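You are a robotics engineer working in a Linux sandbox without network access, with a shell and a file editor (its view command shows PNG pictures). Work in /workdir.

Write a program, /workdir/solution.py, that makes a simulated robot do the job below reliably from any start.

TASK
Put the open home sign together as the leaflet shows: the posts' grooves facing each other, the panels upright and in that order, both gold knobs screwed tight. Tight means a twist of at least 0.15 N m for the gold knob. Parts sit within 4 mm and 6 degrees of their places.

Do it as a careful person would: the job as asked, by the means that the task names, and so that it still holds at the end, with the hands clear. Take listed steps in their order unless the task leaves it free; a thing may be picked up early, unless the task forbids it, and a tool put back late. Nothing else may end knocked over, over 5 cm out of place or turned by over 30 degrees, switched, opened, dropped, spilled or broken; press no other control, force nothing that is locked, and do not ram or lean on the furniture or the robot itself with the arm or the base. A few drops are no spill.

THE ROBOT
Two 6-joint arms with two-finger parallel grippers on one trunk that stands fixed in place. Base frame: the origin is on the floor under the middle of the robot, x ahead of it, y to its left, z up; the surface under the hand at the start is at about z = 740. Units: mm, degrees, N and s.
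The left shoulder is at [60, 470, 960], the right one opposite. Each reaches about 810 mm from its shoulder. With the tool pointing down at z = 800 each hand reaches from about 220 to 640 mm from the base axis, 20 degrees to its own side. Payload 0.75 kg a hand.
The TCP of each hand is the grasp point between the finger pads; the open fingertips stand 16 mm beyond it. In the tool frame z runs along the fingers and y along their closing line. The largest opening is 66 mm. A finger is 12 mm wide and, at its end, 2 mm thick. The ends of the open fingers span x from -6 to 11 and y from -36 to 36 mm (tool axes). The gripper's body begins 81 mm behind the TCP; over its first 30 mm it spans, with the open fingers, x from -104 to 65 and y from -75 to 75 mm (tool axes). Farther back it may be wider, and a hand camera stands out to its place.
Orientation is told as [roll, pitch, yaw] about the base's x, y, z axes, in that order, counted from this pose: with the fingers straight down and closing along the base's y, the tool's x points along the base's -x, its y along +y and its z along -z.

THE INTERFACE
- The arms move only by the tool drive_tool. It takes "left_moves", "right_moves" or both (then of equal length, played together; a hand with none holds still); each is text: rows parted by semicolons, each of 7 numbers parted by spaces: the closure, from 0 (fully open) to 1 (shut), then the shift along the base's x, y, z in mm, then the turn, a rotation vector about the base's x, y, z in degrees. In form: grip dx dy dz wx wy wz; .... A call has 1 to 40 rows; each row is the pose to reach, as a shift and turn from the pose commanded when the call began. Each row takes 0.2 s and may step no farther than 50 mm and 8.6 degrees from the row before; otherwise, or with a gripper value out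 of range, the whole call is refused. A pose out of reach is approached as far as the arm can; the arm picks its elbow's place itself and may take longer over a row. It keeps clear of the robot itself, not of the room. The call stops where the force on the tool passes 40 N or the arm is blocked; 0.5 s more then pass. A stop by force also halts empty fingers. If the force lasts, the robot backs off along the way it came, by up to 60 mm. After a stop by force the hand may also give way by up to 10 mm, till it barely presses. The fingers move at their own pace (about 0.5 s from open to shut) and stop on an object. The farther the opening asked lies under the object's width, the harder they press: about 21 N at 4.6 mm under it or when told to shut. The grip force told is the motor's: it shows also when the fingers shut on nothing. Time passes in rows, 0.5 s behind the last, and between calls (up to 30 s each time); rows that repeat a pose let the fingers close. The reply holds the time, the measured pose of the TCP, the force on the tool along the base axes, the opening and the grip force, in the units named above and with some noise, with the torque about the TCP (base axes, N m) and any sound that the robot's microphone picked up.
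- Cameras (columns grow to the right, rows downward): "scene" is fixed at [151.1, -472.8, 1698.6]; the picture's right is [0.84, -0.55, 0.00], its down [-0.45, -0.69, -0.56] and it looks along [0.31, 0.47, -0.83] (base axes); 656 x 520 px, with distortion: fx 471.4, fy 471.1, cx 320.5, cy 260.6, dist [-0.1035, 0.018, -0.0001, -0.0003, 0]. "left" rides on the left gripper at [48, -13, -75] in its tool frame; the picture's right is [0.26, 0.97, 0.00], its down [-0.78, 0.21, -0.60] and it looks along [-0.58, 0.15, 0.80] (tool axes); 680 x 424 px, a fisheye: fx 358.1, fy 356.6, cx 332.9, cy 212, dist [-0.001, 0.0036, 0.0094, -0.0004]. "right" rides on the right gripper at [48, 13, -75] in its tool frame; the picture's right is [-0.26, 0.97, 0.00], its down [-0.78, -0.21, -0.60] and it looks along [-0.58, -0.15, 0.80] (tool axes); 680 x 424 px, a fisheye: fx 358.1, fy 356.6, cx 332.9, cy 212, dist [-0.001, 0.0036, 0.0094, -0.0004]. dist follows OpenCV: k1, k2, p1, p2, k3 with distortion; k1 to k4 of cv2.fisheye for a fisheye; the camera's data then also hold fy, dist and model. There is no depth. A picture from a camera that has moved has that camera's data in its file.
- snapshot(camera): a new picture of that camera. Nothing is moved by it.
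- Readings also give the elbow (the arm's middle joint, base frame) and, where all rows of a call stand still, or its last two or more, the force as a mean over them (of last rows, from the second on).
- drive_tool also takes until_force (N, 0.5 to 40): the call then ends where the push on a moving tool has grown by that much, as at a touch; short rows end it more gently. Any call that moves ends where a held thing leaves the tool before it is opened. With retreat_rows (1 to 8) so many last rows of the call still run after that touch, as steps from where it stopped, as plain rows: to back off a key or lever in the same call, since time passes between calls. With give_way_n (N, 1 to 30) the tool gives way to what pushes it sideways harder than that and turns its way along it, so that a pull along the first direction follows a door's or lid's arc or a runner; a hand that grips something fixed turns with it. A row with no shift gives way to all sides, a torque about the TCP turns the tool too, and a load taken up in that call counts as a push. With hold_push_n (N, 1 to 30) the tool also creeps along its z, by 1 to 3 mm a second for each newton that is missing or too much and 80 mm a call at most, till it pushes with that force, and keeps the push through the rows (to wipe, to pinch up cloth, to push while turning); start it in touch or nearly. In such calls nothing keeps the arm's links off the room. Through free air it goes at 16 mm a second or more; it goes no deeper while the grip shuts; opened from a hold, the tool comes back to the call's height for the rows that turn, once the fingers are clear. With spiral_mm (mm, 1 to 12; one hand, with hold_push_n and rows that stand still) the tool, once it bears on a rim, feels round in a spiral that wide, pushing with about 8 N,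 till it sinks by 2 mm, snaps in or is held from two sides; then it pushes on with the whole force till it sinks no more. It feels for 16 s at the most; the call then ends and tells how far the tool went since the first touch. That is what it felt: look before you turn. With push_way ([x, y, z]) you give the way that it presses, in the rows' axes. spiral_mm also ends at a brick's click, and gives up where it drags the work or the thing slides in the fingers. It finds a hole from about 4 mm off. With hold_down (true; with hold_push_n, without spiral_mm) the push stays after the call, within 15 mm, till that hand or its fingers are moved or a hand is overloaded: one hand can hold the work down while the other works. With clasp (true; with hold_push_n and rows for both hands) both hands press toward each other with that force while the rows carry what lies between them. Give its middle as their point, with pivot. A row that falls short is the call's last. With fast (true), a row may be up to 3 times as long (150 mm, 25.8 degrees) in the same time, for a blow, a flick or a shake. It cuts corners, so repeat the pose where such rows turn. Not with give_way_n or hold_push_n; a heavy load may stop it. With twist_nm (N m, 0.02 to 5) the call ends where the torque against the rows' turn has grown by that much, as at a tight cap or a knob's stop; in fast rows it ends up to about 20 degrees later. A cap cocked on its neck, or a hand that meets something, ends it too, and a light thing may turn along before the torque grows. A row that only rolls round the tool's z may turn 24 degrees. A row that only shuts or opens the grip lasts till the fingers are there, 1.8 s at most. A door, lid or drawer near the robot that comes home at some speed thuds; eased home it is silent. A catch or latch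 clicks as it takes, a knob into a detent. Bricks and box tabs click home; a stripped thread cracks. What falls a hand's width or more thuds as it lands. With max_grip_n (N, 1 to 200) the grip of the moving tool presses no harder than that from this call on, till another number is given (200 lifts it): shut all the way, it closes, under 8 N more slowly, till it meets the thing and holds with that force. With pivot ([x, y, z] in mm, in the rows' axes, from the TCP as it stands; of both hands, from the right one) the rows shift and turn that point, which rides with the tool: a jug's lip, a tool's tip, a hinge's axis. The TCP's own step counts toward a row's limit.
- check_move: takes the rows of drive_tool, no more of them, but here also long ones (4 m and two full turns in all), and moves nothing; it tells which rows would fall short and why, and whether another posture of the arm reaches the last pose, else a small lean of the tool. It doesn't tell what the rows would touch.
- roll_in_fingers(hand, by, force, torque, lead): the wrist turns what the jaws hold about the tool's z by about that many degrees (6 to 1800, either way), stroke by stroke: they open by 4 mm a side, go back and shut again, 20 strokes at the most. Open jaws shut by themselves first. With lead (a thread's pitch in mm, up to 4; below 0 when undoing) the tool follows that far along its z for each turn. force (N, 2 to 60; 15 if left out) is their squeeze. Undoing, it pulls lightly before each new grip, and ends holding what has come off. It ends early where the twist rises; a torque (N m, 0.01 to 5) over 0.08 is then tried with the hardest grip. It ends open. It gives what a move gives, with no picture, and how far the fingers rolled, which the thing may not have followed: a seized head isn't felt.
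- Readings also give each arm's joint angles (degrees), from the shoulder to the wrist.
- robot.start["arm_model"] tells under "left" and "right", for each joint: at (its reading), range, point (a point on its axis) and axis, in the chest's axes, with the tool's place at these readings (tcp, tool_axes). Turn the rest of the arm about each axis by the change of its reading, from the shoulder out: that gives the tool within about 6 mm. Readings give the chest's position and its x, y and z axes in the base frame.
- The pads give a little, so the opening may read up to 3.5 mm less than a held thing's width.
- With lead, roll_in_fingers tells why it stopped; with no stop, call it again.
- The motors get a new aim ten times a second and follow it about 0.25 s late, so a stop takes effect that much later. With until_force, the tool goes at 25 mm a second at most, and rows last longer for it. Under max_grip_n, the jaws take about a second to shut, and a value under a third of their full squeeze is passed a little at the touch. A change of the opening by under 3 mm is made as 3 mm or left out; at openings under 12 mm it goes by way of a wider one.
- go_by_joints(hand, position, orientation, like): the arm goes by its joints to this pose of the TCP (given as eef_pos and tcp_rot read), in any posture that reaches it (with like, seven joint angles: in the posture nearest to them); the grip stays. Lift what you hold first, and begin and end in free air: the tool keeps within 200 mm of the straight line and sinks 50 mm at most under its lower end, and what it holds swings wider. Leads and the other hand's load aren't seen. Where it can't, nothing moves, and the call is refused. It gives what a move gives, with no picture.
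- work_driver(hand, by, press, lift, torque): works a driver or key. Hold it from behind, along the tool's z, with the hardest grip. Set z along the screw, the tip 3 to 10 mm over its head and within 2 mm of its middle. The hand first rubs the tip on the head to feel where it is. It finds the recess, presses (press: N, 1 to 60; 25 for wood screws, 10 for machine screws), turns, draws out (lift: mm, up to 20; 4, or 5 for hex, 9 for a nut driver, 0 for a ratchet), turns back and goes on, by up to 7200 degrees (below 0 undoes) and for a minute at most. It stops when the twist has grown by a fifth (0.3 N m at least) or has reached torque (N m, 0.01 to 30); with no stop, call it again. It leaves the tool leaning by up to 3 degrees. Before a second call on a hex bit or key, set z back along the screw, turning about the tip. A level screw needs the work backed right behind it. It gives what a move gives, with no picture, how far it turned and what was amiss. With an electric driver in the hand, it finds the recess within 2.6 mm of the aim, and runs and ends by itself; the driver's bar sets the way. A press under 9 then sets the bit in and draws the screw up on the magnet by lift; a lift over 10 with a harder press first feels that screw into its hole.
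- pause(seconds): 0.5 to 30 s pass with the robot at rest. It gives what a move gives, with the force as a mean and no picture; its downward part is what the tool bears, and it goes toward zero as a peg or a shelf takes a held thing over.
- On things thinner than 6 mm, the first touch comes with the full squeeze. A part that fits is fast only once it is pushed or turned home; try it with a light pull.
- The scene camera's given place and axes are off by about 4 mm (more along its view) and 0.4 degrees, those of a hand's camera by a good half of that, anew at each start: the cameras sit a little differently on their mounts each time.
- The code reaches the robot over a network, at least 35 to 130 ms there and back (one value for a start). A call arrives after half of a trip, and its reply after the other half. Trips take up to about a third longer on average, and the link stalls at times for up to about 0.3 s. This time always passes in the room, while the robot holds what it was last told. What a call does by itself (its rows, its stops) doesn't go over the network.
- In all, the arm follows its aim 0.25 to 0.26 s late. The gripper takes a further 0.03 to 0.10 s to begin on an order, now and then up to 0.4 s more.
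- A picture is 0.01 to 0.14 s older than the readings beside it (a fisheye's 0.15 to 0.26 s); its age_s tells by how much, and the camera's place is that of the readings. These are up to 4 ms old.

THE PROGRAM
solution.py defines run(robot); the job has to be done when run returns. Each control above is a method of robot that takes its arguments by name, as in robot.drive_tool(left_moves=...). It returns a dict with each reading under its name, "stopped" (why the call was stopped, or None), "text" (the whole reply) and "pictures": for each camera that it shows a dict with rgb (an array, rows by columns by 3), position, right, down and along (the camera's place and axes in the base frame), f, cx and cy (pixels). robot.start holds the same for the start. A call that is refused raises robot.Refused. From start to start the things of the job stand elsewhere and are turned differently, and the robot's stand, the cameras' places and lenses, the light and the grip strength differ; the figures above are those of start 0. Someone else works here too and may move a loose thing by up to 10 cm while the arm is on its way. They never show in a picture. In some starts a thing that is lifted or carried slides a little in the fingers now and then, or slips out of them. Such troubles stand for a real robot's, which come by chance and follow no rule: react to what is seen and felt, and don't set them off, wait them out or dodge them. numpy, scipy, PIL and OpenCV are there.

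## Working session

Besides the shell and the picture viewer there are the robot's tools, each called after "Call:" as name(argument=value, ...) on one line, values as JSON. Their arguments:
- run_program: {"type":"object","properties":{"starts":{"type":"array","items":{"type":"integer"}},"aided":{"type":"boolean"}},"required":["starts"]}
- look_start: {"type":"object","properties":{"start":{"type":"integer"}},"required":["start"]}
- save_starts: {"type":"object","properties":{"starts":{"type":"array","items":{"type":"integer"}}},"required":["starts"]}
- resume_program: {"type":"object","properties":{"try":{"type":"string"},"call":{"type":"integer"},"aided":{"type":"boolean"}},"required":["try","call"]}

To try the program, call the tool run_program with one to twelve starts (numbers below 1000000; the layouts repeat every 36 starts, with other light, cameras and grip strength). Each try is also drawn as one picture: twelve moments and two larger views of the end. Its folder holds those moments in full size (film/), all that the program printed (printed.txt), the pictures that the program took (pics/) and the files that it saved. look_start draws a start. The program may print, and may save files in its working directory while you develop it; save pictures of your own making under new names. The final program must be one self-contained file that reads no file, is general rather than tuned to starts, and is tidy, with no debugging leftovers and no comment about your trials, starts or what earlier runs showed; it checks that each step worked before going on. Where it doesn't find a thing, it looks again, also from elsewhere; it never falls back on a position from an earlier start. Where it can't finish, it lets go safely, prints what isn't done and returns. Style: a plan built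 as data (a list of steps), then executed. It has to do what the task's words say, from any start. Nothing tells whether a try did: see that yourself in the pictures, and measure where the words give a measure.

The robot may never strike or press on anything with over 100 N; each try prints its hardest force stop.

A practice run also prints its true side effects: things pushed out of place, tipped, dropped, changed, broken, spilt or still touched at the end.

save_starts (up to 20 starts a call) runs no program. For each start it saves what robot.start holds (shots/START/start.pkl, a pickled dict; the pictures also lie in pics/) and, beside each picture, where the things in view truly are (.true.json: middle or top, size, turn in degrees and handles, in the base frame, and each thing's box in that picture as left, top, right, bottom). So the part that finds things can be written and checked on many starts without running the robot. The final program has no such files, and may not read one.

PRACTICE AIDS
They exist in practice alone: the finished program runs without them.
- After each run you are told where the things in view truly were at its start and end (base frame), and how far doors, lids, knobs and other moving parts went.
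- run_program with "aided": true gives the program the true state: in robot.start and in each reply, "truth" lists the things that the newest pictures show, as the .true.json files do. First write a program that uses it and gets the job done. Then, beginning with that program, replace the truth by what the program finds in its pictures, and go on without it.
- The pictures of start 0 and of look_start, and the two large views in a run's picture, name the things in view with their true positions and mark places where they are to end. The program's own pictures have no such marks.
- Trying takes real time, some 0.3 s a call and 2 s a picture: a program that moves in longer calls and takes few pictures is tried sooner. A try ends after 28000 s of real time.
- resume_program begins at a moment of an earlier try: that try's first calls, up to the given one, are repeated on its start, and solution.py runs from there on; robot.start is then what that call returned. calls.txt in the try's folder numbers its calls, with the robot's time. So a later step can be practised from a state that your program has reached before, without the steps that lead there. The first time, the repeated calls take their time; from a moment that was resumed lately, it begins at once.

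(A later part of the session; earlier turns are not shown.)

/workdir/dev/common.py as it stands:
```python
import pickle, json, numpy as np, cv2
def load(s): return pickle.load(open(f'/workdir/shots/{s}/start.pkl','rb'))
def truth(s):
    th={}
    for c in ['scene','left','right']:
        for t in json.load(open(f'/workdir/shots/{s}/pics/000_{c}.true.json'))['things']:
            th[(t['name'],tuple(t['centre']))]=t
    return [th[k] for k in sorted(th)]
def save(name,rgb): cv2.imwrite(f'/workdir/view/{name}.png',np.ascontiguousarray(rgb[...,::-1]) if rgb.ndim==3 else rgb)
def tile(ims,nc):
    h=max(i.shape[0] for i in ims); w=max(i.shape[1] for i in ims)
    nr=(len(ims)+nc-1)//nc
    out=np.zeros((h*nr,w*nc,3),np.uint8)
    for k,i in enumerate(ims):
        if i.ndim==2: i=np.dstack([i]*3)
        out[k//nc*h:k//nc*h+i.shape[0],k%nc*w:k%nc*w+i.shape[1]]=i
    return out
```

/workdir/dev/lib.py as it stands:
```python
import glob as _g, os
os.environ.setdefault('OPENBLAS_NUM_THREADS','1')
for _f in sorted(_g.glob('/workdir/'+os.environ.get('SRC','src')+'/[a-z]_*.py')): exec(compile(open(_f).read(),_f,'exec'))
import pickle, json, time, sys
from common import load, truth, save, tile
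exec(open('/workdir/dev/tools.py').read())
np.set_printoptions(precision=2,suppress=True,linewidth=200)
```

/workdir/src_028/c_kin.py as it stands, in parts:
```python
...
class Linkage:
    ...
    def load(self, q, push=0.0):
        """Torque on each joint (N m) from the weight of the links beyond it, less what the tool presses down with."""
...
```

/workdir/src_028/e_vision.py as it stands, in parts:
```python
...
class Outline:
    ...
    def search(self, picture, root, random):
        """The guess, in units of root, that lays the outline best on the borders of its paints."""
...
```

```bash
cd /workdir; sed -n 1,400p src/j_skills.py
```

```text
# ---------------------------------------------------------------- getting to know the table

def calibrate(cell, arm, views):
    """Looks at the table from several sides, which tells the errors of the arm and of its camera."""
    unknowns = np.eye(len(cell.belief.cov))
    wanted = np.vstack([unknowns[arm.offsets.part] * 200, unknowns[arm.camera.part][:3]])
    near = [thing for thing in cell.outlined() if thing.parent is None]
    near.sort(key=lambda thing: (thing.kind == "knob", size(thing.place - arm.link.shoulder)))
    good = 0
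    for attempt in range(views * 2):
        focus = near[attempt % min(3, len(near))].place
        good += bool(cell.take_view(arm, focus, wanted, 40.0 if good else 70.0))
        if good == views:
            return
    raise Trouble(f"the camera of the {arm} doesn't find the table's things")


def overview(cell):
    """Looks at the table with the scene camera; the arms fold so that they hide least of what it hasn't seen yet."""
    for _ in range(4):
        for arm in cell.arms.values():
            poses = [cell.folded(arm, *posture) for posture in itertools.product(range(-30, 91, 15), (150, 260, 380), (90, 190))]
            poses = [pose for pose in poses if abs(pose[1, 3]) < 670 and arm.reaches(pose, 15)]
            costs = [np.average(hidden(cell.scene, arm.bodies(arm.joints(pose))), weights=cell.unseen) + pose[0, 3] / 30000
                     for pose in poses]
            cell.park(arm, poses[np.argmin(costs)])
        cell.look(cell.scene)
        if not cell.missing():
            return


def look_at(cell, focus, thing=None):
    arm = min(cell.arms.values(), key=lambda arm: size(arm.link.shoulder - focus))
    cell.park(arm.other)
    wanted = thing.slopes(arm, thing.hull.points) if thing else np.eye(len(cell.belief.cov))[arm.offsets.part]
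    return cell.take_view(arm, focus, wanted, 50.0)


def search(cell):
    """Looks with the hands' cameras at what only the scene camera has shown, and for the rest where none has looked."""
    for _ in range(20):
        unchecked = [thing for thing in cell.outlined() if thing.parent is None and not thing.checked]
        if unchecked:
            if not any(unchecked[0] in look_at(cell, unchecked[0].place, unchecked[0]) for _ in range(3)):
                cell.forget(unchecked[0])
        elif cell.missing():
            free = (at_places(floor_space(cell, []), SPOTS[..., :2]) > 12) & (on_table(cell, SPOTS) > 0)
            focus = SPOTS.reshape(-1, 3)[ndimage.gaussian_filter(cell.unseen * free, 1.5).argmax()]
            cell.unseen[np.linalg.norm(SPOTS - focus, axis=2) < 70] *= 0.1
            look_at(cell, focus)
    missing = [thing for thing in cell.missing() if thing.kind != "leaflet"]
    if missing:
        raise Trouble(f"not to be found: {missing}")


def survey(cell):
    overview(cell)
    if not cell.outlined():
        raise Trouble("the scene camera shows none of the parts")
    for arm in cell.arms.values():
        cell.park(arm.other)
        calibrate(cell, arm, 5)
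    search(cell)


def find_grooves(cell):
    """Looks at each post's faces till it is clear which has the groove. The post's x then points that way."""
    for post in loose(cell, "post"):
        for arm, _ in itertools.product(cell.arms.values(), range(4)):
            if len(post.faces) > 1:
                cell.park(arm.other)
                cell.take_view(arm, carry(post.pose, UP * 100), post.slopes(arm, post.hull.points),
                               bearing=yaw_of(post.pose) + post.faces[0] + np.pi)
                post.faces = post.faces[1:] + post.faces[:1]
        note("groove", post, post.faces)
        post.put(post.parent, post.value @ frame(axes=about_z(min(post.faces))), spread((0.4, 0.4, 0.3), 0.5))
        post.faces = [0.0]


# ---------------------------------------------------------------- taking a part

def unsettle(thing):
    """Allows for a thing on the table, and what carries it, having moved a little."""
    (thing.parent or thing).loosen(spread((3, 3, 0), (0, 0, 0 if thing.kind == "knob" else 1.5)))
    if thing.parent:
        thing.loosen(spread((1.5 if thing.kind in PANELS else 0.3, 0.3, 0.2), 0.5))


def backed(tool, by):
    return tool @ frame((0, 0, -by))


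def stand_off(arm, tool, by):
    """The tool's pose so far back from this one, or as far back as the arm reaches."""
    poses = np.array([eased(arm, backed(tool, back), np.eye(4)) for back in np.linspace(by, 25, 4)])
    return poses[arm.reaches(poses, arm.SLACK).argmax()]


def lift(arm, height, pace=6.0):
    """Raises the tool that far, or as far as it can go."""
    heights = np.linspace(height, 0, 12)
    reached = arm.reaches(np.array([raised(arm.pose, height) for height in heights]), arm.SLACK)
    if reached.any():
        arm.slide(raised(arm.pose, heights[reached.argmax()]), pace)


def apart(first, second):
    """A measure in mm for how much two poses differ."""
    return size(gap(first, second) * (1, 1, 1, 100, 100, 100))


def come_close(cell, arm, thing, grasp):
    """Brings the hand before the thing and makes sure of the thing's pose. False if it has been moved."""
    before = thing.pose
    cell.park(arm.other)
    cell.go(arm, stand_off(arm, before @ grasp, 70))
    cell.open_wide(arm)
    unsettle(thing)
    seen = cell.look(arm.camera)
    pad = carry(grasp, [PAD, PAD + (30, 0, 0)])
    for _ in range(3):
        wanted = thing.slopes(arm, pad)
        if thing in seen and cell.doubt(wanted) < 0.9:
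            break
        seen = cell.take_view(arm, carry(thing.pose, pad[0]), wanted)
    if thing not in seen:
        if thing.parent is None and thing.kind in HANDLING:
            cell.forget(thing)
        raise Trouble(f"the {thing} is not to be seen")
    return apart(before, thing.pose) < 15


def reach_for(cell, arm, thing, grasp, opening):
    """Brings the fingers, opened that far, to 25 mm before their pose on the thing."""
    if size((inverse(thing.pose @ grasp) @ arm.pose)[:2, 3]) > 20 or apart(arm.pose, thing.pose @ grasp) > 100:
        cell.go(arm, stand_off(arm, thing.pose @ grasp, 45))
    arm.grip(opening)
    arm.slide(stand_off(arm, thing.pose @ grasp, 25))


def grips(arm, kind):
    return abs(arm.opening - HANDLING[kind].width + 1.5) < 3.0


def take(cell, arm, thing, grasp):
    """Grips the thing and lifts it clear of what holds it."""
    holder, opening, lean = thing.parent, HANDLING[thing.kind].opening, np.eye(4)
    if holder is cell["stand"]:
        lean = inverse(thing.pose) @ eased(arm, thing.pose, raised(grasp, 20))
    tool = thing.pose @ lean @ grasp
    reach_for(cell, arm, thing, lean @ grasp, opening)
    arm.slide(backed(tool, 3), 8.0)
    arm.aim(backed(tool, 3), tolerance=0.7)
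    arm.slide(tool, 4.0)
    arm.grip(0)
    note("gripped", thing, arm.opening, arm.miss(tool, [PAD]), "lean", lean_of(lean) / DEG)
    if not grips(arm, thing.kind):
        arm.grip(opening)
        arm.slide(backed(arm.pose, 45))
        raise Trouble(f"the fingers didn't close on the {thing}")
    arm.held, thing.home, thing.seated = thing, (holder, thing.value), False
    thing.value = thing.value @ lean
    thing.hang_on(arm)
    thing.loosen(spread((0.5, 1.5, 0.5), (1.5, 1.0, 2.0)), grasp)
    thing.expect(arm, grasp, spread((np.inf, 0.3, np.inf), (0.6, np.inf, 0.6)))
    lift(arm, max(clear_height(thing.kind, holder) - thing.place[2], 10))
    thing.jolt(0.4)
    if holder:
        holder.loosen(spread((1.5, 1.5, 0), (0, 0, 0.7)))
    cell.look(arm.camera)


# ---------------------------------------------------------------- putting a part in its place

def tool_for(thing, pose):
    """The tool's pose that puts the held thing at this one."""
    return pose @ inverse(thing.value)


def standing_posts(cell):
    posts = [thing for thing in cell.family(cell["foot"]) if thing.kind == "post"]
    return sorted(posts, key=lambda post: post.value[0, 3])


Stage = namedtuple("Stage", "height shift tilt checked aimed", defaults=(0.0, 0.0, 0.0, False, False))


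class Berth:
    """Where a held part is to go: a pose in a holder, or on the table if there is no holder."""

    def __init__(self, cell, thing, holder, place):
        self.thing, self.holder, self.place = thing, holder, place
        self.on_posts = holder is cell["foot"] and thing.kind != "post"
        self.in_grooves = self.on_posts and thing.kind in PANELS
        self.points = np.zeros((1, 3))
        if thing.kind not in ("post", "knob"):
            self.points = np.array([(-SOCKET_X, 0, 0), (SOCKET_X, 0, 0)])
        self.guides = [holder] * len(self.points)
        if self.on_posts:
            self.guides = [standing_posts(cell)[int(x > 0)] for x in carry(place, self.points)[:, 0]]

    def pose(self, stage=Stage()):
        """The part's pose at a stage of its way in. It follows the tops of the posts that guide the part.

        A shift counts from the post that it leads away from.
        """
        place, shift = self.place, stage.shift
        if self.on_posts:
            tops = np.array([carry(post.value, UP * POST_HEIGHT) for post in self.guides])
            yaw = np.arctan2(*(tops[-1] - tops[0])[1::-1]) if len(tops) > 1 else yaw_of(place)
            place = flat(*tops.mean(0)[:2], place[2, 3], yaw)
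            shift -= np.sign(shift) * (size(tops[-1] - tops[0]) / 2 - SOCKET_X)
        place = place @ frame((shift, 0, stage.height), about_y(stage.tilt))
        return place if self.holder is None else self.holder.pose @ place

    def tool(self, stage=Stage()):
        thing, pose = self.thing, self.pose(stage)
        if self.on_posts and thing.kind == "knob":
            pose = eased(thing.parent, pose, inverse(thing.value))
        return tool_for(thing, pose)

    def ways_in(self):
        """Lists of stages: clear above the berth, just before it, and then into it.

        A panel has half a millimetre of play between the grooves. So one corner goes in first, with room
        to spare, and leans its post outward, which makes room for the other corner.
        """
        kind = self.thing.kind
        hover, mouth = (height(kind, self.holder) - self.pose()[2, 3] for height in (clear_height, mouth_height))
        if not self.in_grooves:
            end = 5.0 * (kind == "knob")
            return [[Stage(hover), Stage(mouth + 3), Stage(max(mouth - 16, end), checked=True), Stage(end)]]
        end = min(shortfall(kind, inverse(self.thing.value)), mouth - 20)
        return [[Stage(hover), Stage(mouth + 11, -1.8 * lead, tilt), Stage(mouth, -1.8 * lead, tilt, checked=True),
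                 Stage(mouth - 2.5, 1.9 * lead, tilt, aimed=True), Stage(mouth - 13.5, 1.9 * lead, tilt, checked=True),
                 Stage(mouth - 20), Stage(end)] for lead, tilt in ((1, 4 * DEG), (-1, -4 * DEG))]

    def offsets(self, stage=Stage()):
        return carry(self.thing.pose, self.points) - carry(self.pose(stage), self.points)

    def slopes(self):
        return np.array([self.thing.slopes(guide, [point]) for guide, point in zip(self.guides, self.points)])

    def view(self, cell, arm, slopes):
        return cell.take_view(arm, carry(self.thing.pose, self.points.mean(0)), np.vstack(slopes))


def size_up(cell, arm, berth):
    """Has the other hand look till it is sure how the held part lies to its berth."""
    thing, good = arm.held, 0
    thing.jolt(0.25)
    unsettle(berth.holder)
    for post in berth.guides * berth.on_posts:
        post.loosen(spread(0.1, 0.3))
    for attempt in range(8):
        seen = berth.view(cell, arm.other, berth.slopes()[:, :2])
        good += thing in seen and bool({berth.holder, *berth.guides} & set(seen))
        doubt = cell.doubt(np.vstack(berth.slopes()[:, :2]))
        note("view", thing, thing in seen, doubt)
        if good >= 2 and doubt < 0.3 + 0.07 * attempt:
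            return
        if thing not in seen and attempt % 2:
            thing.jolt()
    raise Trouble(f"can't see how the {thing} lies to its place")


def lower(arm, tool):
    """Lowers the tool bit by bit to this pose. False if it gets stuck on the way."""
    start = arm.pose
    step = gap(start, raised(tool, -0.7))
    count = int(abs(step[2]) / (4.5 if abs(step[2]) < 25 else 18)) + 1
    for k in range(1, count + 1):
        goal = moved(start, step * k / count)
        arm.slide(goal, 4.0, free=False)
        if arm.place[2] > goal[2, 3] + 4.2:
            note("stuck", step[2] * k / count, gap(goal, arm.pose) / spread(1, 1))
            return False
    return True


def has_sunk(cell, arm, berth, stage):
    """Whether the other hand sees the held part down at this stage, rather than caught and turned."""
    arm.held.jolt(0.3)
    seen = cell.look(arm.other.camera)
    for _ in range(3):
        if arm.held in seen:
            note("sunk", berth.offsets(stage))
            return berth.offsets(stage)[:, 2].max() < 3.6
        arm.held.jolt()
        seen = berth.view(cell, arm.other, berth.slopes()[:, 2:])
    return False


def way_in(arm, berth, attempt):
    """The way in that stretches the arm least; further attempts take turns."""
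    ways = [(np.array([berth.tool(stage) for stage in way]), way) for way in berth.ways_in()]
    ways = [(arm.link.span(tools).max(), way) for tools, way in ways if arm.reaches(tools, arm.SLACK).all()]
    if not ways:
        raise Trouble(f"the place of the {berth.thing} is out of reach")
    return sorted(ways)[attempt // 2 % len(ways)][1]


def feel_in(cell, arm, berth, stages, asides):
    """Tries the way in, aiming aside by each of these in turn and against the arm's drift. True once the part is in."""
    first, points, drifts = stages[0], carry(arm.held.value, berth.points), [np.zeros(3)]
    for aside in asides:
        aside = aside - np.mean(drifts, 0)
        arm.aim(shifted(berth.tool(first), aside), points, 0.6)
        note("aimed", berth.offsets(first), aside)
        for stage in stages[1:]:
            if not lower(arm, shifted(berth.tool(stage), aside * (stage is stages[1]))):
                drifts.append(np.clip(berth.offsets(stage).mean(0) - aside, -2, 2) * (1, 1, 0))
                break
            if stage.aimed:
                arm.aim(berth.tool(stage), carry(arm.held.value, berth.points), 0.7)
                note("shifted", berth.offsets(stage))
            if stage.checked and not has_sunk(cell, arm, berth, stage):
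                return False
        else:
            return True
        lift(arm, -berth.offsets(first)[:, 2].min())
    return False


def insert(cell, arm, berth):
    """Guides the held part into its berth, trying anew where it catches."""
    thing = arm.held
    for attempt in range(6):
        way = way_in(arm, berth, attempt)
        if apart(arm.pose, berth.tool(way[0])) > 12:
            cell.go(arm, berth.tool(way[0]))
        arm.reserved = [arm.joints(berth.tool(stage)) for stage in (way[2], way[-1])]
        size_up(cell, arm, berth)
        hover, *stages = way_in(arm, berth, attempt)
        if apart(arm.pose, berth.tool(hover)) > 20:
            continue
        radii = np.array([0, 0, 1, 1, 1, 1, 1]) * (1.1 + 0.6 * (attempt % 2)) if thing.kind == "post" else [0.7 * (attempt > 1)]
        asides = [about_z(2.4 * (attempt + k))[0] * radius for k, radius in enumerate(radii)]
        arm.aim(berth.tool(stages[0]._replace(height=hover.height - 2)), carry(thing.value, berth.points), 1.5)
        if feel_in(cell, arm, berth, stages, asides):
            return
        note("CAUGHT", thing)
        lift(arm, hover.height - berth.offsets()[:, 2].min())
        thing.jolt(0.5)
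    raise Trouble(f"the {thing} doesn't go into its place")


def let_go(cell, arm, berth):
    """Opens the fingers and draws them off the part, which is then taken to rest in its berth."""
    thing = berth.thing
    arm.relax()
    arm.grip(HANDLING[thing.kind].opening)
    arm.held, arm.reserved = None, []
    if berth.holder:
        thing.put(berth.holder, berth.place, SEATED)
    else:
        thing.put(None, berth.place, spread((3, 3, 0.1), (0.05, 0.05, 0 if thing.kind == "knob" else 2)))
    if berth.in_grooves:
        lift(arm, clear_height(thing.kind, berth.holder) + 18 - arm.place[2], 12.0)
    else:
        arm.slide(backed(arm.pose, 55 if thing.kind == "post" else 36), 10.0)
    cell.open_wide(arm)


def splay(cell, posts):
    """By how much the tops of the two posts may stand farther apart than their sockets, and the slopes of that."""
    tops = [carry(post.pose, UP * POST_HEIGHT) for post in posts]
    slopes = unit(tops[:1] - tops[1]) @ np.subtract(*(post.slopes(cell["foot"], [UP * POST_HEIGHT]) for post in posts))
    return size(tops[0] - tops[1]) - 2 * SOCKET_X + 1.5 * cell.doubt(slopes), slopes


def confirm(cell, berth, watchers):
    """Checks by looking that the part has come to rest in its berth. A panel beside its groove splays the posts."""
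    thing, posts = berth.thing, berth.guides * berth.in_grooves
    corners = thing.hull.points if thing.kind != "knob" else berth.points
    places = {thing: berth.place, **{post: seat("post", np.sign(post.value[0, 3])) for post in posts}}
    for arm in watchers * 2:
        thing.jolt(0.6)
        for post in posts:
            post.loosen(spread(0.2, (0, 1.5, 0)))
        seen = berth.view(cell, arm, [*berth.slopes(), splay(cell, posts)[1]] if posts else berth.slopes())
        off = np.abs(carry(thing.value, corners) - carry(berth.place, corners)).mean(0).max()
        sits = thing in seen and off < 2.5 and not (posts and splay(cell, posts)[0] > 5.5)
        note("placed", thing, thing in seen, off, gap(berth.place, thing.value) / spread(1, 1), posts and splay(cell, posts)[0])
        for part, place in places.items():
            part.put(berth.holder, place, SEATED)
        if sits:
            return
    raise Trouble(f"the {thing} doesn't sit in its place")


def put_down(cell, arm, holder, place):
    berth = Berth(cell, arm.held, holder, place)
    if holder:
        insert(cell, arm, berth)
        let_go(cell, arm, berth)
        confirm(cell, berth, [arm.other, arm])
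    else:
        cell.go(arm, berth.tool(Stage(25)))
        cell.look(arm.camera)
```

```bash
cd /workdir; sed -n 401,800p src/j_skills.py
```

```text
        arm.aim(berth.tool(Stage(10)), tolerance=1.5)
        lower(arm, berth.tool(Stage(-2)))
        let_go(cell, arm, berth)
        cell.look(arm.camera)


# ---------------------------------------------------------------- screwing a knob down

ROLL_BACK, ROLL_ON = -160 * DEG, 138 * DEG
TIGHT, BEARING_DOWN, PRESSING_HOME = 0.15, 14.0, 25.0
SCREWING_HEIGHT, KNOB_FLATS = 14.0, 23.0


def stroke(arm):
    """Turns the gripped knob as far as the wrist goes. True if it comes to a stop before.

    The hand bears down meanwhile, or the thread would draw the post out of its socket.
    """
    arm.relax(BEARING_DOWN)
    return any(arm.roll(end, 4 * DEG, twist_nm=0.7 * TIGHT) or arm.twist > TIGHT
               for end in ((ROLL_BACK + ROLL_ON) / 2, ROLL_ON))


def tighten(arm):
    """Turns on in small steps, till the twist is ample or the knob slips. True if it withstood enough."""
    twists, peak = [0.0], 0.0
    arm.relax(BEARING_DOWN)
    end = min(arm.q[5] + 30 * DEG, ROLL_ON + 25 * DEG)
    while arm.command[5] < end and peak < 2.2 * TIGHT and arm.opening > KNOB_FLATS - 2.0:
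        arm.drive([arm.command + np.r_[np.zeros(5), 2 * DEG]])
        twists.append(arm.twist)
        peak = max(peak, np.mean(twists[-2:]))
    note("twists", np.array(twists) * 10, arm.opening)
    return peak > 1.7 * TIGHT


def set_on_stud(cell, arm, place):
    knob, foot = arm.held, cell["foot"]
    roll = arm.joints(tool_for(knob, foot.pose @ place))[5]
    berth = Berth(cell, knob, foot, place @ frame(axes=about_z(roll - ROLL_BACK - 6 * DEG)))
    insert(cell, arm, berth)
    arm.held, arm.reserved = None, []
    knob.put(foot, berth.place, spread((0.5, 0.5, 4), 0.3))
    return berth


def knob_tool(arm, berth, roll=ROLL_BACK, pad=PAD * UP):
    """The tool's pose, at that roll of the wrist, with that point between the fingers on a knob on its stud."""
    tool = eased(arm, berth.pose() @ frame(UP * SCREWING_HEIGHT, TOOL_DOWN), frame(-PAD * UP - 7 * UP))
    return tool @ frame(axes=about_z(roll - arm.joints(backed(tool, pad[2]))[5])) @ frame(-pad)


def grip_knob(arm, berth, roll=ROLL_BACK, pad=PAD * UP):
    """Takes a new grip. The open fingers turn back well above the rail."""
    arm.release(42)
    lift(arm, max(knob_tool(arm, berth)[2, 3] + 7 - arm.place[2], 1.0))
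    arm.roll(roll, 22 * DEG)
    arm.aim(knob_tool(arm, berth, roll, pad), [pad], 1.0, 0.65)
    arm.grip(0)
    note("stroke", arm.opening, "lean", 180 - lean_of(arm.pose) / DEG, arm.place - knob_tool(arm, berth, roll, pad)[:3, 3])
    if not grips(arm, "knob"):
        raise Trouble(f"the fingers didn't close on the {berth.thing}")


def screw_down(cell, arm, berth):
    """Runs the knob between the fingers down its stud, stroke by stroke, and tightens it.

    On the wrist's axis it lies at the edge of the pads, so the tightening takes a grip with their middle.
    """
    if min(Room(arm, cell.family(berth.holder)).clearance(np.r_[arm.q[:5], roll]) for roll in np.arange(-3, 3.1, 0.5)) < 15:
        cell.park(arm.other)
    for _ in range(16):
        if stroke(arm):
            grip_knob(arm, berth, max(arm.q[5] - 3 * DEG, ROLL_BACK), PAD - (0.5, 0, 0.5))
            if tighten(arm):
                arm.relax(PRESSING_HOME)
                arm.relax(BEARING_DOWN / 2)
                arm.release(42)
                let_go(cell, arm, berth)
                confirm(cell, berth, [arm.other, arm])
                return
        grip_knob(arm, berth)
    raise Trouble(f"the {berth.thing} doesn't get tight")


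def press_rail(cell):
    """Presses the rail down with shut fingertips, which reseats a post that has ridden up."""
    rail = cell["foot"].pose @ seat("rail")
    cost = holds(cell, "rail", raised(rail, RAIL_SIZE[2]), 30.0) + GRASPS["rail"][1]
    side, k = np.unravel_index(cost.argmin(), cost.shape)
    arm, tool = cell.arms[SIDES[side]], rail @ GRASPS["rail"][0][k]
    tool = raised(tool, rail[2, 3] + RAIL_SIZE[2] - carry(tool, FINGER_ENDS)[:, 2].min())
    cell.park(arm.other)
    cell.go(arm, raised(tool, 30))
    arm.grip(0)
    arm.aim(raised(tool, 20), [FINGERTIP], 2.0)
    lower(arm, tool)
    for _ in range(3):
        arm.relax(PRESSING_HOME)
        note("pressed", arm.place - tool[:3, 3])
    arm.relax()
    lift(arm, 40)
    for thing in cell.family(cell["foot"])[1:]:
        thing.put(thing.parent, thing.last_put, SEATED)


def knob_berth(cell, knob):
    return Berth(cell, knob, cell["foot"], seat("knob", np.sign(knob.value[0, 3])))


def screw_on_further(cell, knob):
    """Goes back to a knob that was left on its stud before it was known to be tight."""
    press_rail(cell)
    berth = knob_berth(cell, knob)
    arm = cell.arms[SIDES[puts(cell, "knob", berth.pose()).min(1).argmin()]]
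    grasp = inverse(knob.pose) @ knob_tool(arm, berth)
    come_close(cell, arm, knob, grasp)
    reach_for(cell, arm, knob, grasp, 42)
    grip_knob(arm, berth)
    screw_down(cell, arm, berth)
    knob.seated = True


def check_sign(cell):
    """With both knobs in their places, the posts and the rail are down and hold the panels."""
    for knob in cell["first knob"], cell["second knob"]:
        try:
            confirm(cell, knob_berth(cell, knob), list(cell.arms.values()))
        except Trouble:
            press_rail(cell)
            raise


# ---------------------------------------------------------------- towing the foot

FINGERTIP = np.array([3.0, 0.0, 14.0])


def tow_poses(cell, tow):
    """Tool poses along a tow, turned and tilted so that the hand has room; None if it has none."""
    arm, room = tow.arm, Room(tow.arm, (cell["foot"], *loose(cell, "knob"), tow.arm.other, "table"), 0.0)
    pins = spread_out(tow.states, np.array([(tow.end * SOCKET_X, 0)]))[:, 0]
    heading = np.arctan2(*(pins[0] - arm.link.shoulder[:2])[::-1])
    choices = []
    for tilt, yaw, skew in itertools.product((0, 8, 16, 23, 30), range(0, 360, 90), (0, -18, 18)):
        lean = about_z(heading) @ about_y(-tilt * DEG) @ about_z(-heading)
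        poses = np.array([frame((*pin, TABLE_Z + FOOT_SIZE[2] - 13), lean @ about_z(state[2] + (yaw + skew) * DEG) @ TOOL_DOWN)
                          for pin, state in zip(pins, tow.states)]) @ frame(-FINGERTIP)
        if arm.reaches(poses, 7).all() and arm.reaches(backed(poses[[0, -1]], 45)).all():
            joints = np.array([arm.joints(pose) for pose in [*poses[::2], poses[-1]]])
            clearance = min(room.clearance(q, 35) for q in joints)
            if clearance > 14 and np.ptp(joints[:, 5]) < np.pi:
                choices.append(((tilt / 10) ** 2 - clearance / 8 + abs(skew) / 15, poses))
    return min(choices, key=lambda choice: choice[0])[1] if choices else None


def drag(cell, tow, poses):
    """Sets the shut fingertips into a socket and draws the foot along. The aim leads by what the arm trails."""
    arm, foot = tow.arm, cell["foot"]
    grasp = inverse(foot.pose) @ poses[0]
    if not come_close(cell, arm, foot, grasp):
        return
    reach_for(cell, arm, foot, grasp, 0)
    arm.aim(backed(foot.pose @ grasp, 19), [FINGERTIP], 1.5)
    arm.slide(foot.pose @ grasp, 5.0, free=False)
    start, way = poses[0, :3, 3], np.sign(arm.joints(poses[-1]) - arm.q)
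    length, course = size(poses[-1, :3, 3] - start), unit(poses[-1, :3, 3] - start)
    aim, done = start.copy(), 0
    note("seated", arm.place - start)
    for _ in range(len(poses) + 12):
        progress = (arm.place - start) @ course
        done = int(np.clip(round(progress / length * (len(poses) - 1)), 0, len(poses) - 1))
        if progress > length - 4 or arm.place[2] > start[2] + 10 or size(aim - arm.place) > 80:
            break
        aim += np.clip(start + course * min(progress + 16, length + 2) - arm.place, -16, 16)
        aim[2] = np.clip(aim[2], start[2] - 6, start[2])
        q = arm.joints(frame(aim, poses[done, :3, :3]))
        arm.drive(np.linspace(arm.command, q + arm.lag(q, way), 4)[1:])
        note("drag", progress, arm.place - start - course * ((arm.place - start) @ course), aim - arm.place)
    foot.put(None, poses_of(tow.states[done]), spread((6, 6, 0.1), (0.05, 0.05, 1 + 0.5 * done)))
    arm.relax()
    arm.slide(backed(arm.pose, 45))
    cell.open_wide(arm)
    for _ in range(3):
        if foot in cell.take_view(arm, foot.place, foot.slopes(arm, foot.hull.points)):
            note("towed", tow.states[0] / (1, 1, DEG), tow.states[done] / (1, 1, DEG), foot.place, yaw_of(foot.pose) / DEG)
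            return
    raise Trouble("the foot is not to be seen")


def site_foot(cell):
    """Tows the foot till the arms can reach all that is to be done on it."""
    for _ in range(20):
        siting = Siting(cell)
        here = siting.work(siting.state()[None], 3.0)[0]
        for cost, tows in siting.tows():
            if here < cost + 1.5:
                note("sited", here, cost)
                return
            tow = tows[0]._replace(states=tows[0].states[:16])
            poses = tow_poses(cell, tow)
            if poses is not None:
                break
        else:
            if np.isfinite(here):
                return
            raise Trouble("there is no way to get the foot within reach")
        note("plan", here, cost, [(t.arm.side, int(t.end), len(t.states) * 12 - 12) for t in tows])
        course = np.vstack([tow.states for tow in tows])
        in_the_way = [knob for knob, crossed in zip(siting.knobs, siting.crossed(course).any(0)) if crossed]
        if in_the_way:
            carry_on(cell, next(errand for errand in knob_errands(cell, course) if errand.thing in in_the_way), direct=False)
        else:
            drag(cell, tow, poses)
    raise Trouble("the foot doesn't get within reach")


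# ---------------------------------------------------------------- the steps of the job

def carry_on(cell, errand, direct=True):
    """Takes a part one move on, to its seat or to a stop on the way."""
    foot, thing, move = cell["foot"], errand.thing, errand.first_move(direct)
    note("move", thing, move.cost, move.arm, move.final, "tilt", np.arccos(-move.grasp[2, 2]) / DEG, move.grasp[:3, 3], move.goal[:3, 3])
    place = inverse(foot.pose) @ move.goal
    if not come_close(cell, move.arm, thing, move.grasp):
        note("MOVED", thing)
        return
    take(cell, move.arm, thing, move.grasp)
    if move.final and thing.kind == "knob":
        screw_down(cell, move.arm, set_on_stud(cell, move.arm, place))
    elif move.final or thing.kind == "post":
        put_down(cell, move.arm, foot, place)
    else:
        put_down(cell, move.arm, None, move.goal)
    thing.seated = move.final


def lay_ready(cell):
    """Moves the rail and the knobs to where an arm that reaches their seats can take them beside the sign."""
    for _ in range(8):
        errands = [errand for errand in [rail_errand(cell), *knob_errands(cell)] if errand.relayed < errand.direct]
        if not errands:
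            return
        carry_on(cell, min(errands, key=lambda errand: errand.relayed), direct=False)


def add_post(cell):
    posts, ends, feet = loose(cell, "post"), free_ends(cell, "post"), cell["foot"].pose[None]
    orders = post_orders(cell, {post: takes(cell, post) for post in posts}, ends, feet, 0.0)
    _, post, end = min(orders, key=lambda order: min(order[0][0], 50) - 99 * (order[1].parent is cell["foot"]))
    carry_on(cell, Errand(cell, post, [seat("post", end)]))


def add_panel(cell, name):
    """The panels all face one way: the first one settles which."""
    seated = [cell[other] for other in PANELS if cell[other].seated]
    quarters = 2 * int(seated[0].value[0, 0] < 0) if seated else np.argmin(
        panel_work(cell, {other: takes(cell, cell[other]) for other in PANELS}, cell["foot"].pose, 0.0)) * 2
    carry_on(cell, Errand(cell, cell[name], [seat(name, 0, quarters)]))


def add_rail(cell):
    carry_on(cell, rail_errand(cell))


def add_knob(cell):
    started = [knob for knob in loose(cell, "knob") if knob.parent is cell["foot"]]
    if started:
        screw_on_further(cell, started[0])
    else:
        carry_on(cell, min(knob_errands(cell), key=lambda errand: errand.cost))


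# ---------------------------------------------------------------- after a mishap

def draw_back(cell, arm):
    """Takes an empty hand off whatever it is at."""
    arm.relax()
    if arm.closure == 1 and arm.opening > 2:
        arm.grip(min(arm.opening + 22, FULL_OPENING))
    if Room(arm).clearance(arm.q) < 20:
        goals = [backed(arm.pose, by) for by in (55, 40, 25, 10) if arm.reaches(backed(arm.pose, by), arm.SLACK)]
        arm.slide(goals[0] if goals else arm.pose, 8.0)


def put_back(cell, arm):
    """Returns a held part to where it was taken from."""
    thing, foot = arm.held, cell["foot"]
    holder, place = thing.home
    arm.relax()
    if abs(carry(inverse(foot.pose), thing.place)[1]) < 20:
        lift(arm, max(clear_height(thing.kind, foot) - thing.place[2], 0))
    thing.jolt(0.5)
    cell.look(arm.camera)
    put_down(cell, arm, holder, place)


def set_aside(cell, arm):
    """Stands a held part on the nearest free bit of the table."""
    thing = arm.held
    poses = free_places(cell, thing, yaw_of(thing.pose) + np.arange(8) * np.pi / 4)
    poses = poses[arm.reaches(tool_for(thing, poses), 5.0) & arm.reaches(tool_for(thing, raised(poses, 25)))]
    if not len(poses):
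        raise Trouble(f"there is no room to set the {thing} down")
    put_down(cell, arm, None, min(poses, key=lambda pose: apart(pose, thing.pose)))


def empty_hands(cell, put_away=put_back):
    for arm in cell.arms.values():
        arm.reserved = []
        if arm.held and not grips(arm, arm.held.kind):
            arm.held.put(None, arm.held.pose, spread(0, 0))
            cell.forget(arm.held)
            arm.held = None
        if not arm.held:
            draw_back(cell, arm)
    for arm in cell.arms.values():
        if arm.held:
            put_away(cell, arm)


def fold_arms(cell):
    for arm in cell.arms.values():
        cell.park(arm)


def recover(cell):
    """Empties the hands and looks the table over again."""
    empty_hands(cell)
    for thing in cell.outlined():
        unsettle(thing)
    cell.unseen[:] = 1.0
    overview(cell)
    search(cell)
```

```bash
cd /workdir; for s in 24 25 26 19 21 2 4 6 0 1 3 5; do echo "== $s"; grep -E "TROUBLE|BUG|CAUGHT|FORGET|MOVED|twists" runs/028_start$s/notes.txt | cut -c1-230; done; cat dev/harness.py; cat dev/lifts.py
```

```text
== 24
[79] TROUBLE the left arm stopped: stopped in row 6 (left hand): the force on the tool passed its limit at 40 N (the readings are from after the stop); the commanded pose is now the measured one
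[592] twists [0.  0.3 1.4 2.3 2.4 3.  2.8 3.6 4.1] 22.10
[726] twists [0.  1.8 2.5 2.3 2.9 3.5 3.1 3.7] 23.50
== 25
[724] twists [0.  0.3 0.7 1.1 2.  1.7 2.  2.1 2.2 2.5 2.4 2.9 3.7 3.7] 22.00
[850] twists [0.  2.  1.9 1.9 2.8 2.7 3.1 3.2 3.4] 23.40
== 26
[357] TROUBLE the left arm stopped: stopped in row 5 (left hand): the held thing left the tool; the commanded pose is now the measured one
[357] FORGET rail
[544] twists [ 0.   1.7  1.9  2.3  2.3  2.3  2.   1.4  1.9  1.3  1.5  1.1  1.   0.8  0.4  0.  -0.1] 22.70
[565] twists [0.  0.7 2.2 3.  3.  2.9 3.2 4. ] 22.40
[714] twists [ 0.   2.2  2.6  2.1  2.5  1.   1.9  2.1  1.1  1.1  1.   0.4  0.7 -0.2 -0.1  0.5] 23.10
[734] twists [0.  1.6 2.2 2.7 2.6 3.2 3.4] 22.40
== 19
[35] FORGET first knob
[592] twists [0.  1.5 2.5 2.3 2.9 2.8 3.5 2.7 2.9 2.6 2.3 2.6 1.8 0.9 1.1 0.9 0.5] 23.40
[729] twists [ 0.  -0.3  1.8  1.5  2.1  1.8  2.7  2.8  2.7  3.3  3.8] 22.10
== 21
[487] MOVED first knob
[604] twists [0.  1.2 1.5 1.9 2.7 2.3 2.8 2.8 3.5 4. ] 22.30
[743] twists [0.  1.3 1.5 2.1 2.  2.2 2.2 2.6 3.  2.8 3.3 3.6] 22.30
== 2
[573] twists [0.  1.5 2.3 2.5 3.1 3.2 3.2 3.7] 22.20
[588] MOVED first knob
[723] twists [0.  1.5 1.9 2.1 2.6 2.4 2.7 3.3 3.5] 22.90
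== 4
[604] twists [0.  1.8 2.  1.6 2.7 2.3 2.8 2.4 2.2 1.8 2.  1.7 1.5 1.2 1.1 0.6] 23.20
[741] twists [0.  1.1 1.6 1.8 1.7 1.5 2.2 2.1 3.  2.4 2.9 2.9 3.9] 22.30
== 6
[532] twists [0.  0.9 2.2 2.8 2.6 3.4 3.2 4.2] 22.40
[664] twists [0.  1.1 1.5 1.3 1.7 2.1 2.5 2.9 3.2 3.6] 22.40
== 0
[553] twists [0.  0.6 1.5 1.9 1.7 1.7 1.6 2.6 2.3 3.1 2.9 3.4 3.8] 22.60
[697] twists [0.  1.2 1.6 2.  2.2 1.7 2.4 2.3 2.8 2.9 3.2 3.5] 22.60
== 1
[556] twists [0.  1.8 1.8 1.9 2.6 2.7 3.1 3.3 3.5] 23.50
[688] twists [0.  1.7 1.9 2.3 2.7 2.4 3.4 2.8 3.2 3.6] 23.50
== 3
[645] twists [0.  0.8 1.7 2.4 1.5 2.3 2.3 2.4 2.9 3.2 3.7] 22.40
[781] twists [0.  2.1 1.9 2.4 2.8 3.  3.  2.8 2.3 2.2 1.5 1.5 1.4 1.2 1.3 0.7] 23.10
== 5
[474] MOVED first knob
[604] twists [0.  1.3 1.  2.3 1.5 1.8 2.6 2.  2.7 3.  3.1 3.6] 22.20
[741] twists [0.  2.2 1.9 2.1 3.  3.  3.1 3.8] 22.20
import pickle, traceback, base64, zlib, time
np.set_printoptions(precision=1,suppress=True,linewidth=200)
class Rec:
    def __init__(s,r,start): s.r=r; s.start=start; s.log=[]; s.Refused=r.Refused; s.truth=r.start.get('truth'); s.t=0
    def __getattr__(s,n):
        def f(**kw):
            o=getattr(s.r,n)(**kw); s.truth=o.get('truth') or s.truth; s.t=o.get('time_s',s.t)
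            s.log.append((n,kw,{k:({c:{a:b for a,b in p.items() if a!='rgb'} for c,p in v.items()} if k=='pictures' else v) for k,v in o.items()})); return o
        return f
def note(*a):
    if a[0]=='TROUBLE' and not isinstance(a[1],Trouble): print('BUG',traceback.format_exc()[-900:])
    print('[%d]'%(len(REC.log)+BASE),*[('%.2f'%x if isinstance(x,float) else str(x).replace('\n','')) for x in a],flush=True)
def freeze(cell):
    r=cell.robot; cell.robot=None; memo={}
    for c in [cell.scene]+[a.camera for a in cell.arms.values()]: c.lens={k:v for k,v in c.lens.items() if k!='rgb'}
    ids={id(n):k for k,n in enumerate(cell.belief.nodes)}
    ref=lambda v:('node',ids[id(v)]) if id(v) in ids else tuple(map(ref,v)) if isinstance(v,tuple) else v
    st=dict(cov=cell.belief.cov,table=cell.table.points if cell.table else None,
        nodes=[{k:ref(v) for k,v in vars(n).items() if k not in('belief','cell','solids','hull','link')} for n in cell.belief.nodes],
        extra={k:v for k,v in vars(cell).items() if isinstance(v,(int,float,str,bool,np.ndarray))},
        start={k:({c:{a:(b if a!='rgb' else b.shape) for a,b in p.items()} for c,p in v.items()} if k=='pictures' else v) for k,v in r.start.items()})
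    cell.robot=r; return pickle.dumps(st)
def thaw(data,robot):
    st=pickle.loads(data)
    for p in st['start']['pictures'].values(): p['rgb']=np.zeros(p['rgb'],np.uint8)
    rec=Rec(robot,st['start']); cell=Cell(rec); cell.belief.cov=st['cov']; vars(cell).update(st['extra'])
    if st['table'] is not None: cell.table=Solid(st['table'],TABLE,False)
    for n,d in zip(cell.belief.nodes,st['nodes']):
        de=lambda v:v if not isinstance(v,tuple) else cell.belief.nodes[v[1]] if isinstance(v[0],str) else tuple(map(de,v))
        for k,v in d.items(): setattr(n,k,de(v))
    return cell
_fit=Cell.fit; FITS=[]
def fit(self,picture,things):
    r=_fit(self,picture,things)
    if len(things)>4 or not r[0]:
        n=len(REC.log)+BASE; FITS.append((n,picture.camera.name,str(r)))
        th=[a.held for a in self.arms.values() if a.held]
        if th and REC.truth: note(picture.camera.name,held_error(self,th[0],REC.truth),th[0] in r[0])
        if r[1]: note('astray',picture.camera.name,r[1],'seen',len(r[0]))
        cv2.imwrite('o%03d_%s.jpg'%(n,picture.camera.name),overlay(picture,2)[...,::-1],[1,88])
    return r
Cell.fit=fit
def run(robot):
    global REC,BASE
    BASE=0; first=0
    if RESUME: BASE,first,data=RESUME; cell=thaw(zlib.decompress(base64.b64decode(data)),robot)
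    else: cell=Cell(Rec(robot,robot.start))
    REC=cell.robot; states={}; end='ALL DONE'; import io,contextlib; out=io.StringIO()
    with contextlib.redirect_stdout(out):
      try:
        for k,step in list(enumerate(PLAN))[first:LAST]:
            states[k]=(len(REC.log)+BASE,freeze(cell)); t0=time.process_time()
            note('STEP',k,step.words)
            if not perform(cell,step): end='GAVE UP at %d'%k; give_up(cell); break
            if REC.truth and k==0: note(versus(cell,REC.truth))
            note('cpu %.0f t %.0f'%(time.process_time()-t0,REC.t))
        else: states[k+1]=(len(REC.log)+BASE,freeze(cell))
      except Exception as e: print(traceback.format_exc()[-1200:]); end='FAIL step %d call %d: %r'%(k,len(REC.log)+BASE,e)
    states['end']=(len(REC.log)+BASE,freeze(cell))
    pickle.dump((BASE,states,REC.log,FITS),open('log.pkl','wb')); t=out.getvalue(); open('notes.txt','w').write(t)
    print(end[:200],'| caught',t.count('CAUGHT'),'moved',t.count('MOVED'),'calls',len(REC.log),'tows',t.count('towed'),'trouble',t.count('TROUBLE'),'bug',t.count('BUG'))
from lib import *
import glob
for d in sorted(glob.glob('/workdir/runs/%s_*'%sys.argv[1])):
    B,st,log,F=pickle.load(open(d+'/log.pkl','rb'))
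    if 10 not in st: continue
    out=[]
    for side in SIDES:
        z0=None
        for k,(n,kw,o) in enumerate(log):
            k+=B+1
            if k<st[10][0] or n!='drive_tool' or side+'_moves' not in kw: continue
            z=o[side+'_eef_pos'][2]; g=o[side+'_gripper_width']<27
            if 'twist_nm' in kw: z0=z if z0 is None else min(z,z0); hi=z
            if z0 is not None:
                if g: hi=max(hi,z)
                else: out.append('%d:%.1f'%(k,hi-z0) if hi-z0>1.5 else '.'); z0=None
    print(d[-7:],' '.join(out))
```

```bash
cd /workdir; cat dev/n.sh dev/sh.py dev/zoom.py; bash dev/n.sh 028_start24 0 110 | cut -c1-220 | head -40; cd dev; python sh.py 028_start24 72 84 left
```

```text
#!/bin/bash
# n.sh run from to [exclude]
sed 's/Match(points=\([0-9]*\), share=\([0-9.]\{1,4\}\)[0-9]*)/\1:\2/g; s/  */ /g' /workdir/runs/$1/notes.txt | awk -F'[][]' -v a=$2 -v b=$3 '$2+0>=a && $2+0<=b && /^\[/' | grep -v -E "${4:-drag|found|astray}" | cut -c1-170
from lib import *
def show(run,lo,hi,side):
    B,st,log,F=pickle.load(open(f'/workdir/runs/{run}/log.pkl','rb'))
    for k,(n,kw,o) in enumerate(log):
        k+=B+1
        if lo<=k<=hi and n=='drive_tool' and side+'_moves' in kw:
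            P=pose_from_reading(o,side); rows=kw[side+'_moves'].split(';'); last=np.array(rows[-1].split(),float)
            print(k,len(rows),'T' if 'twist_nm' in kw else ' ','cmd %.0f %.1f %.1f %.1f'%tuple(last[:4]),'roll %.0f'%o[side+'_joint angles'][6],'tw %.2f'%(-P[:3,2]@o[side+'_torque']),'w',o[side+'_gripper_width'],'xyz %.1f %.1f %.1f'%tuple(P[:3,3]),'F %.0f %.0f %.0f'%tuple(o[side+'_contact_force']),'j',*np.round(o[side+'_joint angles'])[[1,3,5]],(o['stopped'] or '')[:60], 'REACH' if 'reach' in o['text'] else '')
show(sys.argv[1],int(sys.argv[2]),int(sys.argv[3]),sys.argv[4])
from lib import *
import glob
src=open('/workdir/dev/harness.py').read(); exec(src[:src.index('_fit=Cell.fit')])
class NoRobot:
    Refused=Exception; start={}
def state(run,k):
    B,st,log,F=pickle.load(open(f'/workdir/runs/{run}/log.pkl','rb')); return thaw(st[k][1],NoRobot()),B,log
def shots(run):
    B,st,log,F=pickle.load(open(f'/workdir/runs/{run}/log.pkl','rb'))
    fs=sorted(glob.glob(f'/workdir/runs/{run}/pics/*.png'),key=lambda f:int(f.split('/')[-1].split('_')[0])); fs=[f for f in fs if not f.split('/')[-1].startswith('000')]
    sn=[(k+B+1,kw['camera'],{**log[k-1][2],**o}) for k,(n,kw,o) in enumerate(log) if n=='snapshot']
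    return sn,fs
[0] STEP 0 find the parts
[11] jolted block 85:0.68 87:0.87 [-0. -0.3 -0. 0. 0. -0.2]
[34] jolted second knob 61:0.78 62:0.93 [-0.5 0.8 -0. 0. -0. 0. ]
[37] leal -5.0,5.8,-1.0/2 | stas 2.0,1.7,0.6/0 | foof -0.6,2.0,-0.1/0 | rair -3.2,3.9,0.0/1 | firk -0.1,3.7,0.5/0 | seck -1.6,5.2,0.5/0 | firp -1.9,2.9,0.5/1 | secp -2.0,
[37] cpu 18 t 106
[37] STEP 1 find the posts' grooves
[37] groove first post [0.0]
[37] groove second post [0.0]
[37] cpu 0 t 106
[37] STEP 2 set the foot within reach
[37] sited 13.13 11.72
[37] cpu 5 t 106
[37] STEP 3 lay the rail and the knobs ready
[37] move first knob 2.41 right arm False tilt 15.00 [ 3. 0. 19.8] [400. -60. 740.]
[40] jolted stand 47:0.61 47:0.76 [ 0.3 -0.3 0. 0. 0. 0.1]
[45] gripped first knob 22.40 1.16 lean 0.00
[48] right err 1.3,1.2,0.7 zspan 29.1/29 True
[51] jolted block 40:0.17 40:1.0 [ 0.6 1. -0. -0. 0. -0.1]
[51] right err -0.4,0.5,-0.1 zspan 29.1/30 True
[61] move rail 4.60 left arm False tilt 0.00 [ 5. 0. 17.5] [280. 75. 740.]
[79] TROUBLE the left arm stopped: stopped in row 6 (left hand): the force on the tool passed its limit at 40 N (the readings are from after the stop); the commanded pose
[87] move second knob 3.97 right arm False tilt 30.00 [ 0.4 0.7 20.9] [ 370. -360. 740.]
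[96] gripped second knob 23.50 0.77 lean 0.00
[99] right err -0.1,0.9,1.0 zspan 29.3/29 True
[102] jolted stand 33:0.15 33:1.0 [1.1 1.2 0. 0. 0. 0.5]
[102] right err 1.4,-0.3,0.7 zspan 29.1/30 True
72 7   cmd 0 -0.8 0.5 -1.8 roll -147 tw 0.19 w 52.3 xyz 460.9 303.2 768.1 F 1 -1 18 j 33.0 102.0 43.0  
73 7   cmd 0 -0.9 0.6 -1.8 roll -147 tw -0.06 w 52.2 xyz 460.9 303.3 768.1 F -10 3 18 j 33.0 102.0 43.0  
74 7   cmd 0 -1.1 0.6 -1.8 roll -147 tw 0.05 w 52.2 xyz 461.0 303.2 768.0 F 0 -2 18 j 33.0 102.0 43.0  
75 7   cmd 0 -1.0 0.4 -1.8 roll -147 tw 0.15 w 52.2 xyz 460.9 303.3 768.0 F -7 3 22 j 33.0 102.0 43.0  
76 7   cmd 0 -1.0 0.6 -1.8 roll -147 tw -0.02 w 52.2 xyz 461.1 303.2 767.9 F -2 -1 23 j 33.0 102.0 43.0  
77 7   cmd 0 -1.0 0.5 -1.8 roll -147 tw 0.09 w 52.0 xyz 461.0 303.3 767.9 F -9 4 24 j 33.0 102.0 43.0  
78 7   cmd 0 -1.0 0.5 -1.8 roll -147 tw 0.21 w 52.2 xyz 461.2 303.3 767.8 F -5 1 29 j 33.0 102.0 43.0  
79 7   cmd 0 -1.0 0.5 -1.7 roll -147 tw 0.04 w 52.2 xyz 461.8 303.1 768.5 F 2 -1 3 j 33.0 102.0 43.0 stopped in row 6 (left hand): the force on the tool passed i 
80 2   cmd 0 0.0 0.0 0.0 roll -147 tw -0.02 w 52.2 xyz 461.8 303.1 768.6 F 2 -1 3 j 33.0 102.0 43.0  
81 12   cmd 0 -2.0 1.1 54.7 roll -147 tw 0.08 w 52.0 xyz 460.0 304.2 820.1 F 7 -2 -2 j 27.0 101.0 51.0  
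83 26   cmd 0 -184.1 361.2 170.5 roll -62 tw -0.01 w 52.0 xyz 281.7 662.8 994.2 F 8 7 1 j -12.0 115.0 75.0  
84 23   cmd 0 -220.6 -40.9 50.2 roll 2 tw 0.01 w 52.0 xyz 59.9 622.1 1047.7 F -1 0 0 j -41.0 127.0 93.0  
```

```bash
cd /workdir/dev; python - <<'E'
import pickle,glob,re,collections
from lib import *
for d in sorted(glob.glob('/workdir/runs/02[78]_*')):
    B,st,log,F=pickle.load(open(d+'/log.pkl','rb'))
    ks=set()
    for k,(n,kw,o) in enumerate(log):
        ks|=set(o)
        s=[l for l in o['text'].split('\n') if re.search('sound|hear|thud|click|crack',l)]
        if s: print(d[-11:],k+1,s[0][:100])
print(ks)
E
python lifts.py 028
```

```text
{'right_joint angles', 'left_contact_force', 'left_joint angles', 'right_gripper_width', 'right_eef_pos', 'left_torque', 'left_mean force', 'stopped in row 31 (left hand)', 'taken', 'stopped', 'text', 'left_gripper_width', 'right_contact_force', 'right_elbow', "right joints allow a turn about the tool's z of", 'right_grasp_force', 'left_tcp_rot', 'left_grasp_force', 'time_s', 'left_eef_pos', "left joints allow a turn about the tool's z of", 'left_elbow', 'stopped in row 37 (right hand)', 'pictures', 'truth', 'right_tcp_rot', 'right_mean force', 'chest axes', 'chest position', 'right_torque'}
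_start0 . . . . . . . . . . . . . . . .
_start1 . . . . . . . . . . . . . . . .
start19 . . . . . . . . . . . . . . . .
_start2 . . . . . . . . . . . . . . . .
start21 . . . . . . . . . . . . . . . .
start24 . . . . . . . . . . . . . . . .
start25 . . . . . . . . . . . . . . . .
start26 . . . . . . . . . . . . . . . . . .
_start3 . . . . . . . . . . . . . . . .
_start4 . . . . . . . . . . . . . . . .
_start5 . . . . . . . . . . . . . . . .
_start6 . . . . . . . . . . . . . . . .
```

```bash
cd /workdir; bash dev/n.sh 028_start24 55 140 "drag" | cut -c1-220 | head -40; cd dev; python sh.py 028_start24 60 73 left; cat tr.py; python tr.py 028_start24 60 90 rail; ls ../runs/028_start24/o06* ../runs/028_start24/o07*
```

```text
[61] move rail 4.60 left arm False tilt 0.00 [ 5. 0. 17.5] [280. 75. 740.]
[79] TROUBLE the left arm stopped: stopped in row 6 (left hand): the force on the tool passed its limit at 40 N (the readings are from after the stop); the commanded pose
[87] astray scene [rail] seen 8
[87] found rail 0.99 True
[87] move second knob 3.97 right arm False tilt 30.00 [ 0.4 0.7 20.9] [ 370. -360. 740.]
[96] gripped second knob 23.50 0.77 lean 0.00
[99] right err -0.1,0.9,1.0 zspan 29.3/29 True
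[102] jolted stand 33:0.15 33:1.0 [1.1 1.2 0. 0. 0. 0.5]
[102] right err 1.4,-0.3,0.7 zspan 29.1/30 True
[112] move rail 4.60 left arm False tilt 0.00 [ 5. 0. 17.5] [280. 75. 740.]
[123] gripped rail 25.00 0.30 lean 0.00
[126] left err -2.4,1.9,0.5 zspan 13.8/14 True
[130] left err -1.7,0.1,0.3 zspan 12.6/12 True
[140] cpu 27 t 349
[140] STEP 4 stand the first post in the foot
[140] move first post 0.41 right arm True tilt 20.00 [ 7.1 0. 126.9] [ 318.3 -167.1 746. ]
63 26   cmd 0 262.5 -146.9 -116.1 roll -93 tw -0.02 w 65.9 xyz 430.6 513.3 930.4 F -9 -1 -0 j 7.0 107.0 65.0  
64 18   cmd 0 25.7 -211.5 -98.6 roll -147 tw -0.04 w 65.9 xyz 457.6 305.4 827.9 F -6 2 -3 j 26.0 100.0 53.0  
67 3   cmd 0 0.0 0.0 0.0 roll -147 tw -0.01 w 52.0 xyz 457.2 305.5 828.2 F -5 3 -1 j 26.0 100.0 53.0  
68 9   cmd 0 0.8 -0.4 -44.4 roll -147 tw -0.06 w 52.0 xyz 457.9 304.7 784.4 F -2 0 -1 j 31.0 101.0 46.0  
69 8   cmd 0 0.3 -0.1 -22.2 roll -147 tw 0.06 w 52.2 xyz 460.4 303.3 768.1 F 5 -3 10 j 33.0 102.0 43.0  
70 7   cmd 0 -0.8 0.5 -1.8 roll -147 tw 0.05 w 52.0 xyz 460.4 303.4 768.1 F -9 3 11 j 33.0 102.0 43.0  
71 7   cmd 0 -0.8 0.5 -1.8 roll -147 tw 0.06 w 52.0 xyz 460.6 303.3 768.1 F -4 1 13 j 33.0 102.0 43.0  
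72 7   cmd 0 -0.8 0.5 -1.8 roll -147 tw 0.19 w 52.3 xyz 460.9 303.2 768.1 F 1 -1 18 j 33.0 102.0 43.0  
73 7   cmd 0 -0.9 0.6 -1.8 roll -147 tw -0.06 w 52.2 xyz 460.9 303.3 768.1 F -10 3 18 j 33.0 102.0 43.0  
from lib import *
import sys
run=sys.argv[1]; B,st,log,F=pickle.load(open(f'/workdir/runs/{run}/log.pkl','rb'))
lo,hi=int(sys.argv[2]),int(sys.argv[3]); pat=sys.argv[4].split(',')
for k,(n,kw,o) in enumerate(log):
    k+=B+1
    if lo<=k<=hi and o.get('truth') and n=='snapshot':
        print(k,n,kw.get('camera'),[(t['name'].split()[-1][:4] if 'panel' not in t['name'] else t['name'][:4],t['centre'],t['yaw'],t.get('foot_top_z')) for t in o['truth'] if any(p in t['name'] for p in pat)])
61 snapshot right [('rail', [462.0, 307.0, 746.0], 8.0, [740.0, 752.0])]
66 snapshot left [('rail', [462.0, 307.0, 746.0], 8.0, [740.0, 752.0])]
87 snapshot scene [('rail', [516.0, 344.0, 746.0], 9.0, [740.0, 752.0])]
../runs/028_start24/o061_right.jpg
../runs/028_start24/o066_left.jpgls: cannot access '../runs/028_start24/o07*': No such file or directory
```

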